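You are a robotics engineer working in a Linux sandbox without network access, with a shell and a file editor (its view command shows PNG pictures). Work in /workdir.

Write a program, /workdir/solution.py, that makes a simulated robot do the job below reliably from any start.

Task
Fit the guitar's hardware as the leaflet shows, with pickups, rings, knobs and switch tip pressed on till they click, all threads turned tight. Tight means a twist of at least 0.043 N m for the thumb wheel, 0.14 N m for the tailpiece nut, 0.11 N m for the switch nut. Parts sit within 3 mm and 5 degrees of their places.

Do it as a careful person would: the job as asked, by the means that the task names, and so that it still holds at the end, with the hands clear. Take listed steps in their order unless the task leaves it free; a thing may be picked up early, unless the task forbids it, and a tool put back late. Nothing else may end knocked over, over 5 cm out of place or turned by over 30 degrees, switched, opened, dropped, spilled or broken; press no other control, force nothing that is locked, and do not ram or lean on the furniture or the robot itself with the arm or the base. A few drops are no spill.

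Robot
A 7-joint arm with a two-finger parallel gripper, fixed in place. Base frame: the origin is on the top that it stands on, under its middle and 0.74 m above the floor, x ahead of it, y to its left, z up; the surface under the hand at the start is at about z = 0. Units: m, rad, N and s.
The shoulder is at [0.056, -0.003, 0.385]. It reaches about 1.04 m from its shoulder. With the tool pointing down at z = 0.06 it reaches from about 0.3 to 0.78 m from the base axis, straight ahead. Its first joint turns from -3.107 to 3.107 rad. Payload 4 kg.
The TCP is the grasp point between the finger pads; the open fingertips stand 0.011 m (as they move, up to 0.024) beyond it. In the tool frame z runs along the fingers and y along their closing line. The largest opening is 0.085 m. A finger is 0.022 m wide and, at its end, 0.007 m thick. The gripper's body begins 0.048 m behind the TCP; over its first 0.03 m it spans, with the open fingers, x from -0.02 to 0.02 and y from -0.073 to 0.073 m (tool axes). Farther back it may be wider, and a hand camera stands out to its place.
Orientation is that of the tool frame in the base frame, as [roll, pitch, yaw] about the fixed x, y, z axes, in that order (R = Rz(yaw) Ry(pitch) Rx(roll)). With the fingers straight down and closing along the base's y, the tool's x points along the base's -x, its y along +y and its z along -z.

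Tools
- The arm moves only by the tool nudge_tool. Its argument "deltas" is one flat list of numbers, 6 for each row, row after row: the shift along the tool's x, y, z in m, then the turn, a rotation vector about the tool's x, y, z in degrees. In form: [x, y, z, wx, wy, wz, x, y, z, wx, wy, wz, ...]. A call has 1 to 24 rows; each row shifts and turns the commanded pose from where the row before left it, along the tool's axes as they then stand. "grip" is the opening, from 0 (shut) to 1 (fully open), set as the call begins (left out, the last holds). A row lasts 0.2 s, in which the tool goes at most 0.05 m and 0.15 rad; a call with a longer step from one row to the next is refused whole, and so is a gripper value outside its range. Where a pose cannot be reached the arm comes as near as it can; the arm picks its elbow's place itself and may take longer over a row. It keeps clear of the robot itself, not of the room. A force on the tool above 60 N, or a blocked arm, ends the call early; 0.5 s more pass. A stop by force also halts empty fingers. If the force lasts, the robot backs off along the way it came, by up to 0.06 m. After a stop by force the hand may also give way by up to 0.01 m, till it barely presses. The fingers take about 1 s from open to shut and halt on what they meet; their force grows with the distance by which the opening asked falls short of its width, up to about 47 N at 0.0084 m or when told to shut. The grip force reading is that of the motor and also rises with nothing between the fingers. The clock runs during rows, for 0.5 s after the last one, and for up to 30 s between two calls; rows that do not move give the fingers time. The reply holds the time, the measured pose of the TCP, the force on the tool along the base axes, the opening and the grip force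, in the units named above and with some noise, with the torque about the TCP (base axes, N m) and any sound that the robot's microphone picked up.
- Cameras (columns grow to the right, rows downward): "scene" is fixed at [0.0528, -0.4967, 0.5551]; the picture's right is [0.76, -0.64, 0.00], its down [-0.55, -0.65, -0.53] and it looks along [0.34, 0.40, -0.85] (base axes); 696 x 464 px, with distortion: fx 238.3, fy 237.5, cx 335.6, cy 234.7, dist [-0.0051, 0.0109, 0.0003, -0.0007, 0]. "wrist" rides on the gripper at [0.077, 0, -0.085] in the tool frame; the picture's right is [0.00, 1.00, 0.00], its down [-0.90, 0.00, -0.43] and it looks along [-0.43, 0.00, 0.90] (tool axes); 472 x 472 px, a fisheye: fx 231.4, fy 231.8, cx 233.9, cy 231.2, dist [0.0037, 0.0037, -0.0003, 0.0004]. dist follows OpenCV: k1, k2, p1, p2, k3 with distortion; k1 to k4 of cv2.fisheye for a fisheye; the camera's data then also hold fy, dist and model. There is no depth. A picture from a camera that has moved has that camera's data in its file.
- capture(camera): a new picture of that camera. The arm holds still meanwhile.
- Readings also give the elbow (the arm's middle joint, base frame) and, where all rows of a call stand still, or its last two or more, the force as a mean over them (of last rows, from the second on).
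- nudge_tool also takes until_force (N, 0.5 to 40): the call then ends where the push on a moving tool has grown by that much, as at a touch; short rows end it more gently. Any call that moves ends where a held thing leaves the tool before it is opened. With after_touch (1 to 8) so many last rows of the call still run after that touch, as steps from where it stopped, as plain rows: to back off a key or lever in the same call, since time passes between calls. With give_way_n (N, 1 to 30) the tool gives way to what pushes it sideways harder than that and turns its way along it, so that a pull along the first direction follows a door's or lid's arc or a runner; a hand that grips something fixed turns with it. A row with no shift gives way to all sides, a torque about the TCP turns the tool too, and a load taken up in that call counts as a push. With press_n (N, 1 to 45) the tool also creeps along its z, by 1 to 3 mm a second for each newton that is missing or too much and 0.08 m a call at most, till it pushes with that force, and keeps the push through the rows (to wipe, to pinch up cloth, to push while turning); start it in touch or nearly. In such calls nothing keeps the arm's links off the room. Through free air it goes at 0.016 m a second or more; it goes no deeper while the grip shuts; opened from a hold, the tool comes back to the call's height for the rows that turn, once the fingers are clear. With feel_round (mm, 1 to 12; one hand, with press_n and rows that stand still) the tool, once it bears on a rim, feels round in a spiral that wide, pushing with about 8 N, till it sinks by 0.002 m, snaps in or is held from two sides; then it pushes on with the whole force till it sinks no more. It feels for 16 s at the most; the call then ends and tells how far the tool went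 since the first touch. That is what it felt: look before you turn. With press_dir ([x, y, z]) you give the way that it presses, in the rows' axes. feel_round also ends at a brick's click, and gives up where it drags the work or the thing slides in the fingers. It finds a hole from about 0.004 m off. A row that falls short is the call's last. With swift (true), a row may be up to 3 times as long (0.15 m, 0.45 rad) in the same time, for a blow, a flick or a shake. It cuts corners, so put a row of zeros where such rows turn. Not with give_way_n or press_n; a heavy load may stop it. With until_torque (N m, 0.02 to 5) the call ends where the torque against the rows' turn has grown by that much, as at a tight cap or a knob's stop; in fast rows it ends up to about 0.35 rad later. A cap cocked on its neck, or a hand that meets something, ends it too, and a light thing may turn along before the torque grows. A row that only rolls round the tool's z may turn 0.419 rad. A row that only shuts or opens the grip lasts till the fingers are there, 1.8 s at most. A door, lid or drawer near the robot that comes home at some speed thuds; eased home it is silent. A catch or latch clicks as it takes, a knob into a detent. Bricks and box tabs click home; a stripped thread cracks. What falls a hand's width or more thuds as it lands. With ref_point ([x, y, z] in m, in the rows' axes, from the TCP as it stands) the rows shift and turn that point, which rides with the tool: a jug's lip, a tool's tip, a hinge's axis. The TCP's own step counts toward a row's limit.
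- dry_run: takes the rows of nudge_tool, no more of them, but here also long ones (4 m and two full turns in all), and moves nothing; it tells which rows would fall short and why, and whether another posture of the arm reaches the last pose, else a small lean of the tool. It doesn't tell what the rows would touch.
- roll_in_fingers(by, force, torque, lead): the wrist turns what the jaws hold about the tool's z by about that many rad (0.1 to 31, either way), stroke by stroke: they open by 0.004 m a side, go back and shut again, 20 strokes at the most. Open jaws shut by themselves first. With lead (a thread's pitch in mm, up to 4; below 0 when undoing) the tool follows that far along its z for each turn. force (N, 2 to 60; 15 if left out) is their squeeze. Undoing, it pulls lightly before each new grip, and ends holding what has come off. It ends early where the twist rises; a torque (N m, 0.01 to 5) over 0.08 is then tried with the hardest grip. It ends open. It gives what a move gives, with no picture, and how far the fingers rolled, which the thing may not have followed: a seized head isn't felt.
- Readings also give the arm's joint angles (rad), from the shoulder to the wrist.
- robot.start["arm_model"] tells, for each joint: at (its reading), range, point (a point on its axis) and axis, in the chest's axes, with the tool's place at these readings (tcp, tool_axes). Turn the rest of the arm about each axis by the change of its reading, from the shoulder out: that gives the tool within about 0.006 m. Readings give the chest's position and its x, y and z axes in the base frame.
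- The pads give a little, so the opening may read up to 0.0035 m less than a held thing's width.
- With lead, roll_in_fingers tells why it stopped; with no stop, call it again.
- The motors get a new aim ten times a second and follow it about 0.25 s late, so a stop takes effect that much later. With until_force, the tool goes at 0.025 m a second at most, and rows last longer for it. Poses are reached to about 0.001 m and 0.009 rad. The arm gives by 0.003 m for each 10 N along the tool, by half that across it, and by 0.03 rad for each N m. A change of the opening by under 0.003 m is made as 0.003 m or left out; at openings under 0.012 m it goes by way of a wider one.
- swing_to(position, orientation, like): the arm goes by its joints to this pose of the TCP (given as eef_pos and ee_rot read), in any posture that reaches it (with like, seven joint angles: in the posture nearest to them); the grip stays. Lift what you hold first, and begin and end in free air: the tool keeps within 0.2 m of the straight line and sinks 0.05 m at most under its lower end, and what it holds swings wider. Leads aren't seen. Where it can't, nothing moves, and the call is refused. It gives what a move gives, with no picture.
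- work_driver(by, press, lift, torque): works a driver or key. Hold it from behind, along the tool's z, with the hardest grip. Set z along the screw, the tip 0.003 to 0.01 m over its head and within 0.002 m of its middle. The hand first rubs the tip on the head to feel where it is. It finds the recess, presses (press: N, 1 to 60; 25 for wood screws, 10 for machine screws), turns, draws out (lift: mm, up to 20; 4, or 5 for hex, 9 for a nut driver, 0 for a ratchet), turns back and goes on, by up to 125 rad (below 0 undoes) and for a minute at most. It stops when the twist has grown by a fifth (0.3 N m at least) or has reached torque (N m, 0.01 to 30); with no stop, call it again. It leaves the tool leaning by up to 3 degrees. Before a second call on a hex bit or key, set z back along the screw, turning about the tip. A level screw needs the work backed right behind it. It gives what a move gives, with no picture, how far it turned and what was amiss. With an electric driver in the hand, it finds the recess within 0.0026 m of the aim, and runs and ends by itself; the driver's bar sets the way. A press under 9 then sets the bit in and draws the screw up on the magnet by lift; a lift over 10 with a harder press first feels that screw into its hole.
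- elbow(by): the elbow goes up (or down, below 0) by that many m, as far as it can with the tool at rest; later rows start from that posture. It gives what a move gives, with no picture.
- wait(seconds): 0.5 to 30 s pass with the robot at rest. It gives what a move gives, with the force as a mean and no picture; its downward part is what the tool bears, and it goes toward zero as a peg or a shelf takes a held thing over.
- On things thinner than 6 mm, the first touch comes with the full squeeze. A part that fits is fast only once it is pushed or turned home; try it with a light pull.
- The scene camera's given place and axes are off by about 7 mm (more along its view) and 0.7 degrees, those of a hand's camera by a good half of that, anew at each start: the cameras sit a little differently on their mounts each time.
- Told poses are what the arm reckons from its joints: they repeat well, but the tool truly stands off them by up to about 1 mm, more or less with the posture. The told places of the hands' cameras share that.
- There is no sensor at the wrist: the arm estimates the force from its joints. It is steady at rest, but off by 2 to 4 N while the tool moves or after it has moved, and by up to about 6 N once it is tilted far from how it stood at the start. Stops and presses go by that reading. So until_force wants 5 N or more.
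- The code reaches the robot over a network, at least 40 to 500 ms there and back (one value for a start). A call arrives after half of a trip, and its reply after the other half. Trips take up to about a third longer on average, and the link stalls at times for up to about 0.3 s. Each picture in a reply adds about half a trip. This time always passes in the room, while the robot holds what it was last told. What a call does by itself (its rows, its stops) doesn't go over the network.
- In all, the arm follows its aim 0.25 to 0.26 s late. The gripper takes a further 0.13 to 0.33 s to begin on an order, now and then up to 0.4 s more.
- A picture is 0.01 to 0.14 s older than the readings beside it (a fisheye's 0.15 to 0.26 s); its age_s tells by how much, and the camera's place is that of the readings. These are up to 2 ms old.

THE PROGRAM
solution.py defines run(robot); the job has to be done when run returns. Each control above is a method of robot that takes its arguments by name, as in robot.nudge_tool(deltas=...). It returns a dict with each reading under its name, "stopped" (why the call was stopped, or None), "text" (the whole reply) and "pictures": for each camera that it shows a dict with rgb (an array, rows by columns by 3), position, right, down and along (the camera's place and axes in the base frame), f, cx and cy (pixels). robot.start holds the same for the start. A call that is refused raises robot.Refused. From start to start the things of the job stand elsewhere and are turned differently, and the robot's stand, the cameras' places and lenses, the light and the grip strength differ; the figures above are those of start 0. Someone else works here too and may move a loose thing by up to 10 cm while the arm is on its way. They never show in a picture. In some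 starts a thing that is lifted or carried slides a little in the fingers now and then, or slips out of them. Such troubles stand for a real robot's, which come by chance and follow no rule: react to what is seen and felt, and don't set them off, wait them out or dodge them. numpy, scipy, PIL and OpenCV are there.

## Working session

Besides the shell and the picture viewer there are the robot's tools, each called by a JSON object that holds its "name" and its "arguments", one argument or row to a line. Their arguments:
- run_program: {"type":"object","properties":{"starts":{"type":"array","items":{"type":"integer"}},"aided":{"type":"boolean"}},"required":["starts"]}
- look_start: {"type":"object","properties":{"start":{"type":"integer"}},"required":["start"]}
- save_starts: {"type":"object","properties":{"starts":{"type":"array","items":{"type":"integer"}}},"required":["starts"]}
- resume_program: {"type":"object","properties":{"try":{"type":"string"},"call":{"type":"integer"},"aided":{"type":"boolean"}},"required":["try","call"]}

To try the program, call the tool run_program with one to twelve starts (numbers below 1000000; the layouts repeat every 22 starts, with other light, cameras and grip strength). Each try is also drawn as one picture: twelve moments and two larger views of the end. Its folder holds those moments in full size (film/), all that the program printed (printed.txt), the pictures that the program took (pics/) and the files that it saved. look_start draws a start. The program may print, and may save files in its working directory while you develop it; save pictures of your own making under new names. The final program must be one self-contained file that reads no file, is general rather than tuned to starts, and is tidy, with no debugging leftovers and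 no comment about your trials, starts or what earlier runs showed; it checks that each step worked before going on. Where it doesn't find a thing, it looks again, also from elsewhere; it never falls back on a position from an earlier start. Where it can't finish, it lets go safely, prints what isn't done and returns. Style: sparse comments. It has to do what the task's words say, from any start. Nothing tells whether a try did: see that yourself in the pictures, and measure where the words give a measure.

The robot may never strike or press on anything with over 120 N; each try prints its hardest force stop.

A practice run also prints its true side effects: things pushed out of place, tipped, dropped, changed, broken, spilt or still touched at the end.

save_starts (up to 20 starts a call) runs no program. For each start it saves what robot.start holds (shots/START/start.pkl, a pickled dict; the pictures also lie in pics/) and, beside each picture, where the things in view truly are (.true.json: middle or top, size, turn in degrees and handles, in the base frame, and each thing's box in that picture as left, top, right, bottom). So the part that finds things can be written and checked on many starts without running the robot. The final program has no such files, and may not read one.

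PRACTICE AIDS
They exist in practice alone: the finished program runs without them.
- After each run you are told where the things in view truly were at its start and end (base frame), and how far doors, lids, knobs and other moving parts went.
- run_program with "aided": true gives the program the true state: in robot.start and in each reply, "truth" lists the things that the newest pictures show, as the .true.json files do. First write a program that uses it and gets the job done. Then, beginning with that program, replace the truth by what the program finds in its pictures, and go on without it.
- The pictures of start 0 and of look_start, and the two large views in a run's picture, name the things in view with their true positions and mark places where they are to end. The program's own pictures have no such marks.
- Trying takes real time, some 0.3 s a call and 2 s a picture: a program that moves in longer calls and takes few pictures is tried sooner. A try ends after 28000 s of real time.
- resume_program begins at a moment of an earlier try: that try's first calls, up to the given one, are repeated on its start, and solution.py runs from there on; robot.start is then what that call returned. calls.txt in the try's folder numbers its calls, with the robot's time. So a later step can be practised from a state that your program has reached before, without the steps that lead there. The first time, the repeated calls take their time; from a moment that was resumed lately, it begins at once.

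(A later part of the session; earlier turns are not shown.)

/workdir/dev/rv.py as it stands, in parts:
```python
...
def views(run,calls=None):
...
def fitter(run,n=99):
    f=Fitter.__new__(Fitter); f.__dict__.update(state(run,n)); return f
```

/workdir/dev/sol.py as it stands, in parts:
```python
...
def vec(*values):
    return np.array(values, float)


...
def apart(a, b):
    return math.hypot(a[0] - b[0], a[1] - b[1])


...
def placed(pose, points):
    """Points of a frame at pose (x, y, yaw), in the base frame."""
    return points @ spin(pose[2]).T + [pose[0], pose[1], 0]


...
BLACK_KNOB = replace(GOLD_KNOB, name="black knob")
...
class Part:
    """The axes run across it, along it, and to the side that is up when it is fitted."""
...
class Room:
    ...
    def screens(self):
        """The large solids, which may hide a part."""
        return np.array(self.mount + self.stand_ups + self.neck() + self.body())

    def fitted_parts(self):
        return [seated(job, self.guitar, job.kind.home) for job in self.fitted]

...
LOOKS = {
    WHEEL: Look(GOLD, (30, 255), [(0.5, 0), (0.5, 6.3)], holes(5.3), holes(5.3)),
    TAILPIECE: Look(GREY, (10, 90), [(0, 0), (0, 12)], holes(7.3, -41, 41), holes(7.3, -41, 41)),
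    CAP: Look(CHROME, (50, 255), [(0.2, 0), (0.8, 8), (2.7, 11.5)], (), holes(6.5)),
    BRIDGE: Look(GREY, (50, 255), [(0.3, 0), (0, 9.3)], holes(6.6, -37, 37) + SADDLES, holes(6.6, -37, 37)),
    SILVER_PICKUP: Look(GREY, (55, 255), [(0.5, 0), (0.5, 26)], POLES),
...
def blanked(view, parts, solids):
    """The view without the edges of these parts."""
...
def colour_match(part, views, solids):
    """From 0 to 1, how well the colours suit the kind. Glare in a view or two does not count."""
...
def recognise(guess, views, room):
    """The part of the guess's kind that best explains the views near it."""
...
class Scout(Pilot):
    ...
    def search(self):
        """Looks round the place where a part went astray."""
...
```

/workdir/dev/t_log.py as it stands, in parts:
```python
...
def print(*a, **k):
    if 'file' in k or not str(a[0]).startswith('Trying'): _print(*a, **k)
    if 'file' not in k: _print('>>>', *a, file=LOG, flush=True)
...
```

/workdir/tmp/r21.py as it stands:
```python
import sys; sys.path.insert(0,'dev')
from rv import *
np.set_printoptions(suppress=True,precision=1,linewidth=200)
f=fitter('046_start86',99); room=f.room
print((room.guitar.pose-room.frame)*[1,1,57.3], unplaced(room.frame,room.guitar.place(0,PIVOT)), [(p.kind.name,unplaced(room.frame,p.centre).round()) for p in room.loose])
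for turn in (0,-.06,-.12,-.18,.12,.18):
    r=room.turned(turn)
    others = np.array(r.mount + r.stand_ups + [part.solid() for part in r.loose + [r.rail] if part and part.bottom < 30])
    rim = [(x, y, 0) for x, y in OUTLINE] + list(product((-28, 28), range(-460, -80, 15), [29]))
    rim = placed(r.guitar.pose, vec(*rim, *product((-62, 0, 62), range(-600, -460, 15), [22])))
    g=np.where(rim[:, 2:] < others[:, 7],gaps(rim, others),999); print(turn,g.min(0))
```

```bash
cd /workdir && cat > tmp/r23.py <<'EOF'
import sys; sys.path.insert(0,'dev')
from rv import *
import re,os
np.set_printoptions(suppress=True,precision=1,linewidth=200)
KN={k.name:k for k in LOOKS}
def inspects(run):
    job=0; out=[]
    caps={}; cur=[]
    for l in open(f'runs/{run}/trace.txt'):
        if 'inspect>' in l and '>look wait' in l: cur.append(int(l.split()[0])+1)
    for l in open(f'runs/{run}/log.txt'):
        m=re.search(r'JOB (\d+)',l)
        if m: job=int(m.group(1))
        m=re.match(r'\[(\d+) \d+s\] inspect (.*?) [\d.]+ \[(.*?)\] t(\d+)(\*?) -> (.*?) [\d.]+ \[(.*?)\] t(\d+)',l)
        if m:
            n=int(m.group(1)); k=4 if m.group(5) else 3
            out.append((job,n,KN[m.group(6)],vec(*map(float,m.group(7).split())),int(m.group(8)),bool(m.group(5)),[c for c in cur if n-30<c<=n][-k:]))
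    return out
if __name__=='__main__':
  for run in sys.argv[1:]:
    I=[i for i in inspects(run) if i[2] in (BLACK_KNOB,) and (i[5] or i[0]==16)]
    for job,n,kind,loc,tilt,tum,calls in I:
        f=fitter(run,job); V=list(views(run,set(calls)).values()); p=placed(f.room.frame,loc)
        T=[t for v in V for t in v.truth if t['name']=='tone knob']; d=min((apart(np.array(t['centre'])*1000,p) for t in T),default=999)
        g=Part(kind,p,np.eye(3),1,tum); r=recognise(g,[blanked(v,f.room.fitted_parts(),f.room.screens()) for v in V],f.room)
        print(run[-2:],n,loc,'t%d'%tilt,'*'*tum,'TRUE ' if d<6 else 'false(%.0f)'%d,'%.2f'%r.score,'cm %.2f'%colour_match(r,V,f.room.screens()),'t%.0f'%np.degrees(r.tilt),flush=True)
EOF
(python tmp/r23.py 046_start84 046_start78 046_start75 046_start77 043_start22 043_start25 043_start26 > tmp/o1.txt 2>&1 & python tmp/r23.py 044_start44 044_start45 044_start46 044_start51 044_start52 044_start54 044_start57 044_start58 044_start60 044_start61 > tmp/o2.txt 2>&1; wait); cat tmp/o1.txt tmp/o2.txt
sed -i "s/046_start86',99/046_start84',9/" tmp/r21.py; python tmp/r21.py
```

```text
84 2614 [-157.  252.   11.] t83 * false(60) 0.27 cm 0.99 t97
84 2646 [-155.  263.   10.] t73 * false(66) 0.14 cm 0.99 t19
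84 2749 [-189.  -22.   12.] t55 * false(234) 0.25 cm 0.99 t32
84 2857 [  -2. -164.    8.] t0 * TRUE  0.04 cm 0.92 t0
84 2925 [  -3. -165.    9.] t0 * TRUE  0.03 cm 0.90 t0
84 2961 [ -29. -164.    8.] t0 * TRUE  0.67 cm 0.95 t0
84 2997 [ -32. -159.    8.] t0 * TRUE  0.70 cm 0.98 t0
78 1952 [-153.  226.   14.] t106 * false(48) 0.22 cm 0.88 t96
78 2085 [  15. -205.    8.] t0 * TRUE  0.60 cm 0.97 t0
75 1719 [   3. -247.    8.] t0 * TRUE  0.00 cm 0.00 t0
77 1699 [-298. -319.    8.] t0  TRUE  0.64 cm 0.95 t0
25 1989 [-234. -362.    8.] t0  TRUE  0.66 cm 0.96 t0
26 1596 [ 196. -254.    8.] t0  TRUE  0.68 cm 1.00 t0
44 8045 [ -49. -316.    8.] t0  TRUE  0.63 cm 0.98 t0
45 3016 [  40. -132.    8.] t180 * TRUE  0.60 cm 0.99 t180
45 3073 [  95. -327.   13.] t90 * TRUE  0.67 cm 0.96 t90
46 2144 [59. 52. 51.] t0 * TRUE  0.48 cm 0.92 t0
46 2206 [-287. -213.    8.] t0  TRUE  0.56 cm 0.94 t0
51 3048 [-293. -156.    8.] t0  TRUE  0.70 cm 0.99 t0
52 2042 [ 11. 108.  51.] t0 * TRUE  0.53 cm 0.97 t0
52 2131 [  10. -127.   51.] t97 * false(260) 0.29 cm 0.76 t84
52 2180 [ -19. -168.   50.] t87 * false(430) 0.28 cm 0.72 t87
52 2204 [ -19. -168.   49.] t87 * false(219) 0.24 cm 0.69 t0
52 2370 [  -5. -386.    8.] t0 * TRUE  0.00 cm 0.00 t0
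54 4268 [-192. -355.    8.] t0  TRUE  0.60 cm 0.94 t0
57 5119 [-187. -230.    8.] t0  TRUE  0.69 cm 0.98 t0
58 7430 [-64. -27.  53.] t0 * TRUE  0.61 cm 0.99 t0
58 7496 [ 205. -404.    8.] t0  TRUE  0.63 cm 0.97 t0
60 3452 [-74. -60.  51.] t180 * TRUE  0.48 cm 0.85 t180
60 3553 [ 170. -273.   12.] t90 * TRUE  0.61 cm 0.99 t90
60 3609 [ 95. 413.   8.] t0 * TRUE  0.66 cm 0.98 t0
61 2733 [-239. -342.    8.] t0  TRUE  0.66 cm 0.97 t0
[0. 0. 0.] [ -0.  190.   43.2] [('black knob', array([-212., -229.,    8.])), ('switch plate', array([-133., -256.,   18.])), ('gold knob', array([-261., -422.,    8.])), ('gold knob', array([ -69., -156.,    8.])), ('switch tip', array([-179., -306.,    6.])), ('switch nut', array([-133., -306.,   20.])), ('pickup ring', array([  -1., -376.,    4.])), ('black knob', array([  -8., -433.,    8.])), ('tailpiece', array([108., 213.,  14.]))]
0 [ 31.8  75.9  76.  178.6 113.7  49.7 193.5 176.6 385.2  72.4 246.  163.6 238.3 330.8   5.3  70.4]
-0.06 [ 31.1  64.5  64.8 179.1 128.8  49.4 191.7 177.2 382.5  78.7 244.9 146.7 231.8 323.6   6.4  68.3]
-0.12 [ 31.   53.9  54.8 180.6 144.3  49.6 187.8 180.1 381.5  80.5 245.8 136.3 227.5 318.2  -2.   71.1]
-0.18 [ 31.5  41.9  42.1 179.2 159.2  50.4 186.2 185.2 382.1  76.8 248.8 133.8 225.  314.7  -9.5  77.6]
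0.12 [ 31.4  99.8 100.8 180.3  84.8  50.1 202.4 182.2 390.8  70.  251.8 210.  252.9 344.4  -7.8  75.8]
0.18 [ 31.4 102.3 111.2 179.7  71.2  49.8 209.7 183.9 394.7  74.8 254.6 237.1 250.1 341.1   0.8  81.2]
```

```bash
cd /workdir && wc -l src/*.py
```

```text
   90 src/a_base.py
  154 src/b_arm.py
   82 src/c_view.py
  139 src/d_guitar.py
  167 src/e_parts.py
  178 src/f_room.py
  387 src/g_vision.py
  111 src/h_pilot.py
  133 src/i_scout.py
  496 src/j_fitter.py
 1937 total
```

```bash
cd /workdir && cat src/a_base.py src/b_arm.py src/c_view.py src/d_guitar.py
```

```text
"""Fits the hardware of an electric guitar. Lengths are in mm, angles in rad."""
import math
from collections import namedtuple
from copy import copy
from dataclasses import dataclass, replace
from functools import cached_property, lru_cache
from itertools import product, takewhile

import cv2
import numpy as np
from scipy import ndimage
from scipy.interpolate import CubicSpline
from scipy.optimize import least_squares
from scipy.spatial.transform import Rotation

PI = math.pi
UP = np.array([0.0, 0.0, 1.0])
FLIP = np.diag([-1.0, 1.0, -1.0])


class Trouble(Exception):
    """A step did not go as planned."""


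class Refusal(Trouble):
    """A move was not begun."""


class Impasse(Trouble):
    """Trying again is of no use."""


def first(items):
    return items[0]


def vec(*values):
    return np.array(values, float)


def wrap(angle, period=2 * PI):
    return (angle + period / 2) % period - period / 2


def rotation(vector):
    return cv2.Rodrigues(np.array(vector, float))[0]


def rotvec(matrix):
    return Rotation.from_matrix(matrix).as_rotvec()


def angle_between(axes, other):
    return math.acos(np.clip(((axes * other).sum() - 1) / 2, -1, 1))


def spin(yaw):
    c, s = math.cos(yaw), math.sin(yaw)
    return np.array([[c, -s, 0], [s, c, 0], [0, 0, 1.0]])


def heading(yaw):
    return vec(math.cos(yaw), math.sin(yaw), 0)


def bearing(direction):
    return math.atan2(direction[1], direction[0])


def at_height(point, z):
    return vec(point[0], point[1], z)


def apart(a, b):
    return math.hypot(a[0] - b[0], a[1] - b[1])


def pointing(yaw, lean=0.0):
    """Tool axes. Yaw runs from the camera to the fingers; a lean lowers the camera."""
    return spin(yaw) @ rotation([0, -lean, 0]) @ FLIP


def attitude(axes):
    """The yaw and the lean of tool axes."""
    return bearing(axes[:, 1]) - PI / 2, math.atan2(-axes[2, 0], -axes[2, 2])


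def overhang(opening):
    """How far the fingertips stand beyond the TCP."""
    return math.sqrt(57.15 ** 2 - (opening / 2 - 5.5) ** 2) - 32.9
class Chain:
    """The arm's kinematics."""

    def __init__(self, start):
        model, chest = start["arm_model"], np.array(start["chest axes"]).T
        origin = np.array(start["chest position"])
        self.at, self.limits = np.array(model["at"]), np.array(model["range"])
        self.points = (np.array(model["point"]) @ chest.T + origin) * 1000
        self.axes = np.array(model["axis"]) @ chest.T
        self.axes /= np.linalg.norm(self.axes, axis=1, keepdims=True)
        self.tcp = (chest @ np.array(model["tcp"]) + origin) * 1000
        self.tool = rotation(rotvec(chest @ np.array(model["tool_axes"]).T))
        self.shoulder = at_height(self.points[0], self.points[1][2])
        self.hand = np.linalg.norm(self.tcp - self.points[5])

    def forward(self, joints):
        turn, shift, points, axes = np.eye(3), np.zeros(3), [], []
        for point, axis, angle in zip(self.points, self.axes, joints - self.at):
            points.append(turn @ point + shift)
            axes.append(turn @ axis)
            step = rotation(axes[-1] * angle)
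            turn, shift = step @ turn, step @ (shift - points[-1]) + points[-1]
        return turn @ self.tcp + shift, turn @ self.tool, np.array(points), np.array(axes)

    def polar(self, tcp, axes):
        """The wrist's radius and bearing about the first joint, and the hand's angles."""
        wrist = tcp - self.hand * axes[:, 2] - self.shoulder
        yaw, lean = attitude(axes)
        return vec(math.hypot(*wrist[:2]), bearing(wrist), tcp[2], wrap(yaw - bearing(wrist) - PI), lean)

    def from_polar(self, radius, azimuth, z, roll, lean):
        axes = pointing(roll + azimuth + PI, lean)
        return at_height(self.shoulder + radius * heading(azimuth) + self.hand * axes[:, 2], z), axes

    def span(self, tcp, axes):
        return np.linalg.norm(tcp - self.hand * axes[:, 2] - self.shoulder)

    def posture(self, tcp, axes):
        """Joint angles with the elbow up, or None if the pose is not well within reach."""
        if not 250 < self.span(tcp, axes) < 710:
            return None
        _, azimuth, _, roll, _ = self.polar(tcp, axes)
        joints = vec(azimuth, 0.3, 0, 1.9, 0, 0.95, roll)
        for _ in range(30):
            place, turn, points, hinges = self.forward(joints)
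            error = np.r_[tcp - place, 300 * rotvec(axes @ turn.T)]
            if np.linalg.norm(error) < 0.5:
                room = np.minimum(joints - self.limits[:, 0], self.limits[:, 1] - joints)
                fine = (room > [0.3, 0.1, 0, 0.01, 1.5, 0.1, 0.15]).all() and joints[5] > 0.2
                return joints if fine and abs(roll) < 2.9 else None
            jacobian = np.r_[np.cross(hinges, place - points).T, 300 * hinges.T]
            jacobian[:, 2] = 0
            step = jacobian.T @ np.linalg.solve(jacobian @ jacobian.T + 10 * np.eye(6), error)
            joints = joints + step * min(1, 0.5 / np.abs(step).max())
        return None


class Arm:
    """Moves the tool to poses in the base frame and keeps its latest readings."""

    STILL = [0.0] * 6

    def __init__(self, robot):
        self.robot, self.chain = robot, Chain(robot.start)
        self.mount, self.gains, self.clicked = np.zeros(6), np.ones(3), False
        self.read(robot.start)

    def read(self, reply, keep_aim=False):
        self.text, self.stopped = reply.get("text", ""), reply.get("stopped")
        self.tcp = np.array(reply["eef_pos"]) * 1000
        self.axes = Rotation.from_euler("xyz", reply["ee_rot"]).as_matrix()
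        self.opening, self.force = reply["opening"] * 1000, np.array(reply["contact_force"])
        self.joints, self.squeeze = np.array(reply["joint angles"]), reply["finger_force"]
        self.clicked |= any(sound in self.text for sound in ("snap", "click"))
        if not keep_aim:
            self.aim = self.tcp, self.axes

    def call(self, name, keep_aim=False, **arguments):
        try:
            self.read(getattr(self.robot, name)(**arguments), keep_aim)
        except self.robot.Refused as refusal:
            raise Refusal(f"{name} was refused: {refusal}") from None

    def send(self, rows, **options):
        self.call("nudge_tool", deltas=[float(value) for row in rows for value in row], **options)

    def is_at(self, tcp, axes, reach=4.0, turn=0.04):
        return np.linalg.norm(self.tcp - tcp) < reach and angle_between(self.axes, axes) < turn

    def rows(self, goal, goal_axes, step):
        (tcp, axes), rows = self.aim, []
        turn = rotvec(axes.T @ goal_axes)
        count = math.ceil(max(1, np.linalg.norm(goal - tcp) / step, np.linalg.norm(turn) / 0.145))
        for _ in range(min(count, 22)):
            rows.append([*(axes.T @ (goal - self.aim[0]) / count / 1000), *np.degrees(turn / count)])
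            tcp, axes = tcp + (goal - self.aim[0]) / count, axes @ rotation(turn / count)
        return rows, (tcp, axes), count <= 22

    def move(self, tcp, axes=None, step=45, rest=0, slack=4.0, **options):
        """A straight move. Returns False if it ended at a touch that was asked for."""
        axes, last = self.aim[1] if axes is None else axes, False
        while not last:
            rows, end, last = self.rows(tcp, axes, step)
            self.send(rows + [self.STILL] * rest, **options)
            if self.stopped and "until_force" in options:
                return False
            if self.stopped or not self.is_at(*end, slack, slack / 100):
                raise Trouble(f"the hand fell short ({self.stopped})")
            self.aim = end
        return True

    def swing(self, tcp, axes, joints):
        orientation = Rotation.from_matrix(axes).as_euler("xyz")
        self.call("swing_to", position=(tcp / 1000).tolist(), orientation=orientation.tolist(),
                  like=joints.tolist())
        if self.stopped or not self.is_at(tcp, axes):
            raise Trouble(f"the swing fell short ({self.stopped})")
        self.aim = tcp, axes

    def settle(self, tcp, axes):
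        """Goes to a pose and takes out what the joints' friction leaves."""
        self.move(tcp, axes, step=20, rest=2)
        for _ in range(4):
            if self.force[2] > 7 or (apart(self.tcp, tcp) < 0.5 and self.is_at(tcp, axes, 0.9, 0.01)):
                break
            self.aim = self.tcp, self.axes
            self.move(tcp, axes, rest=2)
        self.aim = self.tcp, self.axes

    def lower(self, z, step=2.0):
        """Goes straight down to this height, or until the hand meets something."""
        return self.move(at_height(self.aim[0], z), step=step, slack=6, until_force=6)

    def lift(self, height):
        """Goes straight up, whatever the hand was last told."""
        goal = self.tcp[2] + height
        for _ in range(3):
            self.aim = self.tcp, self.axes
            self.send(self.rows(at_height(self.tcp, goal), self.axes, 8)[0])
            if not self.stopped:
                break

    def push(self, force, **options):
        self.send([self.STILL] * 4, press_n=force, press_dir=(-self.axes[2]).tolist(), **options)

    def grip(self, opening):
        aim = self.aim
        self.send([self.STILL], grip=float(np.clip(opening / 85, 0, 1)))
        self.aim = aim

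    def look(self):
        self.call("wait", keep_aim=True, seconds=0.5)
        picture = self.robot.capture(camera="wrist")["pictures"]["wrist"]
        return View(picture, self.opening, self.mount, self.gains)
def edge_field(rgb):
    """Edges as unit vectors at twice their normals' angles, fading where they are faint."""
    dx, dy = (cv2.Scharr(rgb, -1, *order) / 32 for order in ((1, 0), (0, 1)))
    energy = (dx * dx + dy * dy).mean(2)
    scale = 2 * cv2.GaussianBlur(energy, None, 1.5) + 3 * np.median(energy[energy > 0.01]) + 4
    field = np.dstack([(dx * dx - dy * dy).mean(2), 2 * (dx * dy).mean(2)]) / scale[..., None]
    return field / np.sqrt(np.linalg.norm(field, axis=2, keepdims=True) + 0.1)


class View:
    """A picture of the hand's fisheye camera; mount corrects the camera's told pose."""

    def __init__(self, picture, opening, mount, gains):
        self.rgb, self.opening = np.asarray(picture["rgb"], np.float32) * np.float32(gains), opening
        self.told = (np.array(picture["position"]) * 1000,
                     np.array([picture["right"], picture["down"], picture["along"]], float))
        self.focal = vec(picture["f"], picture.get("fy", picture["f"]))
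        self.centre = vec(picture["cx"], picture["cy"])
        self.bend = np.r_[np.array(picture["dist"], float)[3::-1], 1]
        self.remount(mount)

    @cached_property
    def edges(self):
        field = edge_field(self.rgb)
        return cv2.GaussianBlur(field, None, 1.3), field

    def remount(self, mount):
        place, axes = self.told
        self.place, self.axes = place + axes.T @ mount[:3], rotation(mount[3:] / 1000) @ axes

    def pixels(self, points):
        local = (points - self.place) @ self.axes.T
        radius = np.hypot(local[..., 0], local[..., 1]) + 1e-9
        angle = np.arctan2(radius, local[..., 2])
        scale = angle * np.polyval(self.bend, angle ** 2) / radius
        return local[..., :2] * scale[..., None] * self.focal + self.centre

    def rays(self, pixels):
        flat = (pixels - self.centre) / self.focal
        radius = angle = np.linalg.norm(flat, axis=-1, keepdims=True) + 1e-9
        for _ in range(3):
            angle = radius / np.polyval(self.bend, angle ** 2)
        return np.concatenate([flat / radius * np.sin(angle), np.cos(angle)], -1) @ self.axes

    def ground(self, pixels, z):
        rays = self.rays(pixels)
        return self.place + rays * (z - self.place[2]) / rays[..., 2:]

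    def shows(self, pixels):
        """Which pixels lie in the lens circle and clear of the fingers."""
        x, y = pixels[..., 0] - self.centre[0], pixels[..., 1] - self.centre[1]
        between = (np.abs(x) < self.opening - 35) & (y < 100)
        return (np.hypot(x, y) < 226) & ((y < 15) | between)

    def sample(self, pixels, layer=None):
        layer = self.rgb if layer is None else layer
        return cv2.remap(layer, pixels.astype(np.float32), None, cv2.INTER_LINEAR)

    def plan(self, points):
        """The colours at a grid of points, and which of them are in view."""
        pixels = self.pixels(points)
        return self.sample(pixels), self.shows(pixels)


def grid(centre, half, step, z=0.0):
    x, y = np.meshgrid(*(np.arange(-half, half + step / 2, step) + c for c in centre[:2]))
    return np.dstack([x, y, np.full_like(x, z)])


def blueness(rgb):
    return (rgb[..., 2] - rgb[..., 0]) / (rgb[..., 2] + rgb[..., 0] + 10)


def white_balance(views):
    """Gains that make the table, the commonest dull colour, a neutral mid grey."""
    colours = np.concatenate([rgb[shown] for rgb, shown in
                              (view.plan(grid(view.place, 350, 7.0)) for view in views)])
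    colours = colours[(colours.min(1) > 60) & (colours.max(1) < 230) & (np.abs(blueness(colours)) < 0.15)]
    grey = np.median(colours, 0)
    for _ in range(3):
        grey = np.median(colours[np.abs(blueness(colours) - blueness(grey)) < 0.04], 0)
    return np.float32(125 / grey)
# The guitar's own frame: origin in the neck cavity, x across the body, y toward the tail.
TOP = 43.2
OUTLINE = vec((-36, -69), (-74, -71), (-104, -54), (-112, -13), (-106, 26), (-111, 62), (-128, 99),
              (-140, 136), (-149, 174), (-148, 211), (-139, 248), (-112, 279), (-79, 296), (-42, 303),
              (1, 303), (38, 299), (74, 290), (109, 268), (133, 240), (145, 201), (143, 166), (132, 127),
              (116, 93), (107, 56), (108, 14), (119, -21), (125, -57), (107, -94), (71, -99), (34, -83))
EDGE_RADIUS = 4.0
PIVOT = 190.0  # where along the guitar it turns when its neck is pushed
CAVITY, CAVITIES = (71.5, 39.5), (0.0, 96.0)


def rectangle(length, width):
    return vec((-1, -1), (1, -1), (1, 1), (-1, 1)) * [length / 2, width / 2]


def spot_guitar(views):
    """The rough pose (x, y, yaw) of the blue body, or None."""
    step, points = 5.0, grid((250, 0), 900, 5.0, TOP)
    votes = np.full(points.shape[:2], -2, np.float32)
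    for view in views:
        rgb, shown = view.plan(points)
        votes = np.maximum(votes, np.where(shown, np.clip((blueness(rgb) - 0.11) / 0.08, -1, 1), -2))
    votes[votes < -1] = 0
    best = 0.0, None
    for yaw in np.radians(np.arange(0, 360, 3)):
        def cells(shape):
            return np.round((shape @ spin(yaw)[:2, :2].T / step + 70) * 16).astype(np.int32)
        body = cv2.fillPoly(np.zeros((141, 141), np.uint8), [cells(OUTLINE)], 1, shift=4)
        pattern = 2.0 * body - cv2.dilate(body, np.ones((11, 11)))
        for y in CAVITIES:
            cv2.fillPoly(pattern, [cells(rectangle(*CAVITY) + [0, y])], -4, shift=4)
        match = cv2.filter2D(votes, -1, pattern / np.abs(pattern).sum(), borderType=cv2.BORDER_CONSTANT)
        _, score, _, (column, row) = cv2.minMaxLoc(match)
        best = max(best, (score, (*points[row, column, :2], wrap(yaw))), key=first)
    return vec(*best[1]) if best[0] > 0.55 else None


def placed(pose, points):
    """Points of a frame at pose (x, y, yaw), in the base frame."""
    return points @ spin(pose[2]).T + [pose[0], pose[1], 0]


def unplaced(pose, points):
    return (points - at_height(pose, 0)) @ spin(pose[2])


def cavity_rims(cavities):
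    """Points on the cavities' rims, with normals that point into the blue."""
    length, width = CAVITY
    rows = []
    for y in cavities:
        for s in (-1, 1):
            rows += [(t * length, y + s * width / 2, TOP, 0, s, 0) for t in np.linspace(-0.4, 0.4, 11)]
            rows += [(s * length / 2, y + t * width, TOP, s, 0, 0) for t in np.linspace(-0.35, 0.35, 7)]
    return np.hsplit(np.array(rows).reshape(-1, 6), 2)


def blue_edges(view, points, normals, reach):
    """Where the blue begins near each point: indices, pixels and normals in the picture."""
    pixels = view.pixels(points)
    along = view.pixels(points + np.cross(normals, UP)) - pixels
    across = along[:, ::-1] * [1, -1] / np.linalg.norm(along, axis=1, keepdims=True)
    across *= np.sign(((view.pixels(points + normals) - pixels) * across).sum(1))[:, None]
    offsets = np.arange(-reach - 3, reach + 3.1, 0.5)
    rgb = view.sample(pixels[:, None] + offsets[:, None] * across[:, None])
    blue = rgb[..., 2] - rgb[..., 0]
    level = ndimage.uniform_filter1d(np.maximum(blue, 0), 4, axis=1)
    best = np.argmax(level[:, 9:-3] - 1.5 * level[:, 3:-9], axis=1) + 6
    window = np.take_along_axis(blue, best[:, None] + np.arange(-6, 7), 1)
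    low, high = window[:, :2].mean(1), window[:, -2:].mean(1)
    share = (window[:, 1:-1] - low[:, None]) / np.maximum(high - low, 1)[:, None]
    found = pixels + (offsets[best] + 2.75 - share.sum(1) / 2)[:, None] * across
    good = np.flatnonzero((high > 22) & (low < 0.35 * high) & view.shows(found) & (rgb.max((1, 2)) < 250))
    return good, found[good], across[good]


class Guitar:
    """Keeps track of the guitar's pose (x, y, yaw) by the edges of its blue top."""

    def __init__(self, pose):
        self.pose, self.cavities = pose, list(CAVITIES)
        curve = CubicSpline(np.arange(len(OUTLINE)), np.c_[OUTLINE, np.full(len(OUTLINE), TOP)])
        steps = np.arange(0.5, len(OUTLINE) - 1.5, 0.2)
        self.edge, self.inward = curve(steps), np.cross(curve(steps, 1), UP)
        self.inward /= np.linalg.norm(self.inward, axis=1, keepdims=True)

    def place(self, x, y, z=TOP):
        return placed(self.pose, vec(x, y, z))

    def local(self, points):
        return unplaced(self.pose, points)

    def skyline(self, view):
        """The rounded edge as this view sees it from over the body: indices and points."""
        sight = self.local(view.place) - self.edge
        angle = np.arctan2((sight * self.inward).sum(1), sight[:, 2])
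        seen = np.flatnonzero((angle > 0.1) & (angle < 0.75))
        return seen, (self.edge + self.inward * EDGE_RADIUS * np.tan(angle / 2)[:, None])[seen]

    def fit(self, views, mount=None, reaches=(12, 5, 2)):
        """Refines the pose, and the camera's mount if given. Returns the share of edges that agree."""
        share = 0.0
        for reach in reaches:
            sightings, expected = [], 0
            for view in views:
                points, normals = cavity_rims(self.cavities)
                if mount is None:
                    seen, skyline = self.skyline(view)
                    points, normals = np.r_[points, skyline], np.r_[normals, self.inward[seen]]
                expected += view.shows(view.pixels(placed(self.pose, points))).sum()
                good, pixels, across = blue_edges(view, placed(self.pose, points),
                                                  normals @ spin(self.pose[2]).T, reach)
                sightings.append((view, points[good], pixels, across))
            if sum(len(sighting[1]) for sighting in sightings) < 30:
                return 0.0

            def misses(state):
                for view in views if mount is not None else ():
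                    view.remount(state[3:])
                return np.concatenate([((view.pixels(placed(state, points)) - pixels) * across).sum(1)
                                       for view, points, pixels, across in sightings])

            state = self.pose if mount is None else np.r_[self.pose, mount]
            state = least_squares(misses, state, loss="soft_l1", f_scale=0.3, x_scale="jac").x
            self.pose, share = state[:3], (np.abs(misses(state)) < 0.8).sum() / expected
            if mount is not None:
                mount[:] = state[3:]
        return share

    def trace_edge(self, views):
        """Moves the stored edge onto the one that is seen."""
        shifts = [[] for _ in self.edge]
        for view in views:
            seen, skyline = self.skyline(view)
            good, pixels, _ = blue_edges(view, placed(self.pose, skyline),
                                         self.inward[seen] @ spin(self.pose[2]).T, 4)
            for index, gap in zip(seen[good], self.local(view.ground(pixels, TOP)) - skyline[good]):
                shifts[index].append(gap @ self.inward[index])
        self.edge += self.inward * vec(*(np.median(shift) if shift else 0 for shift in shifts))[:, None]
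```

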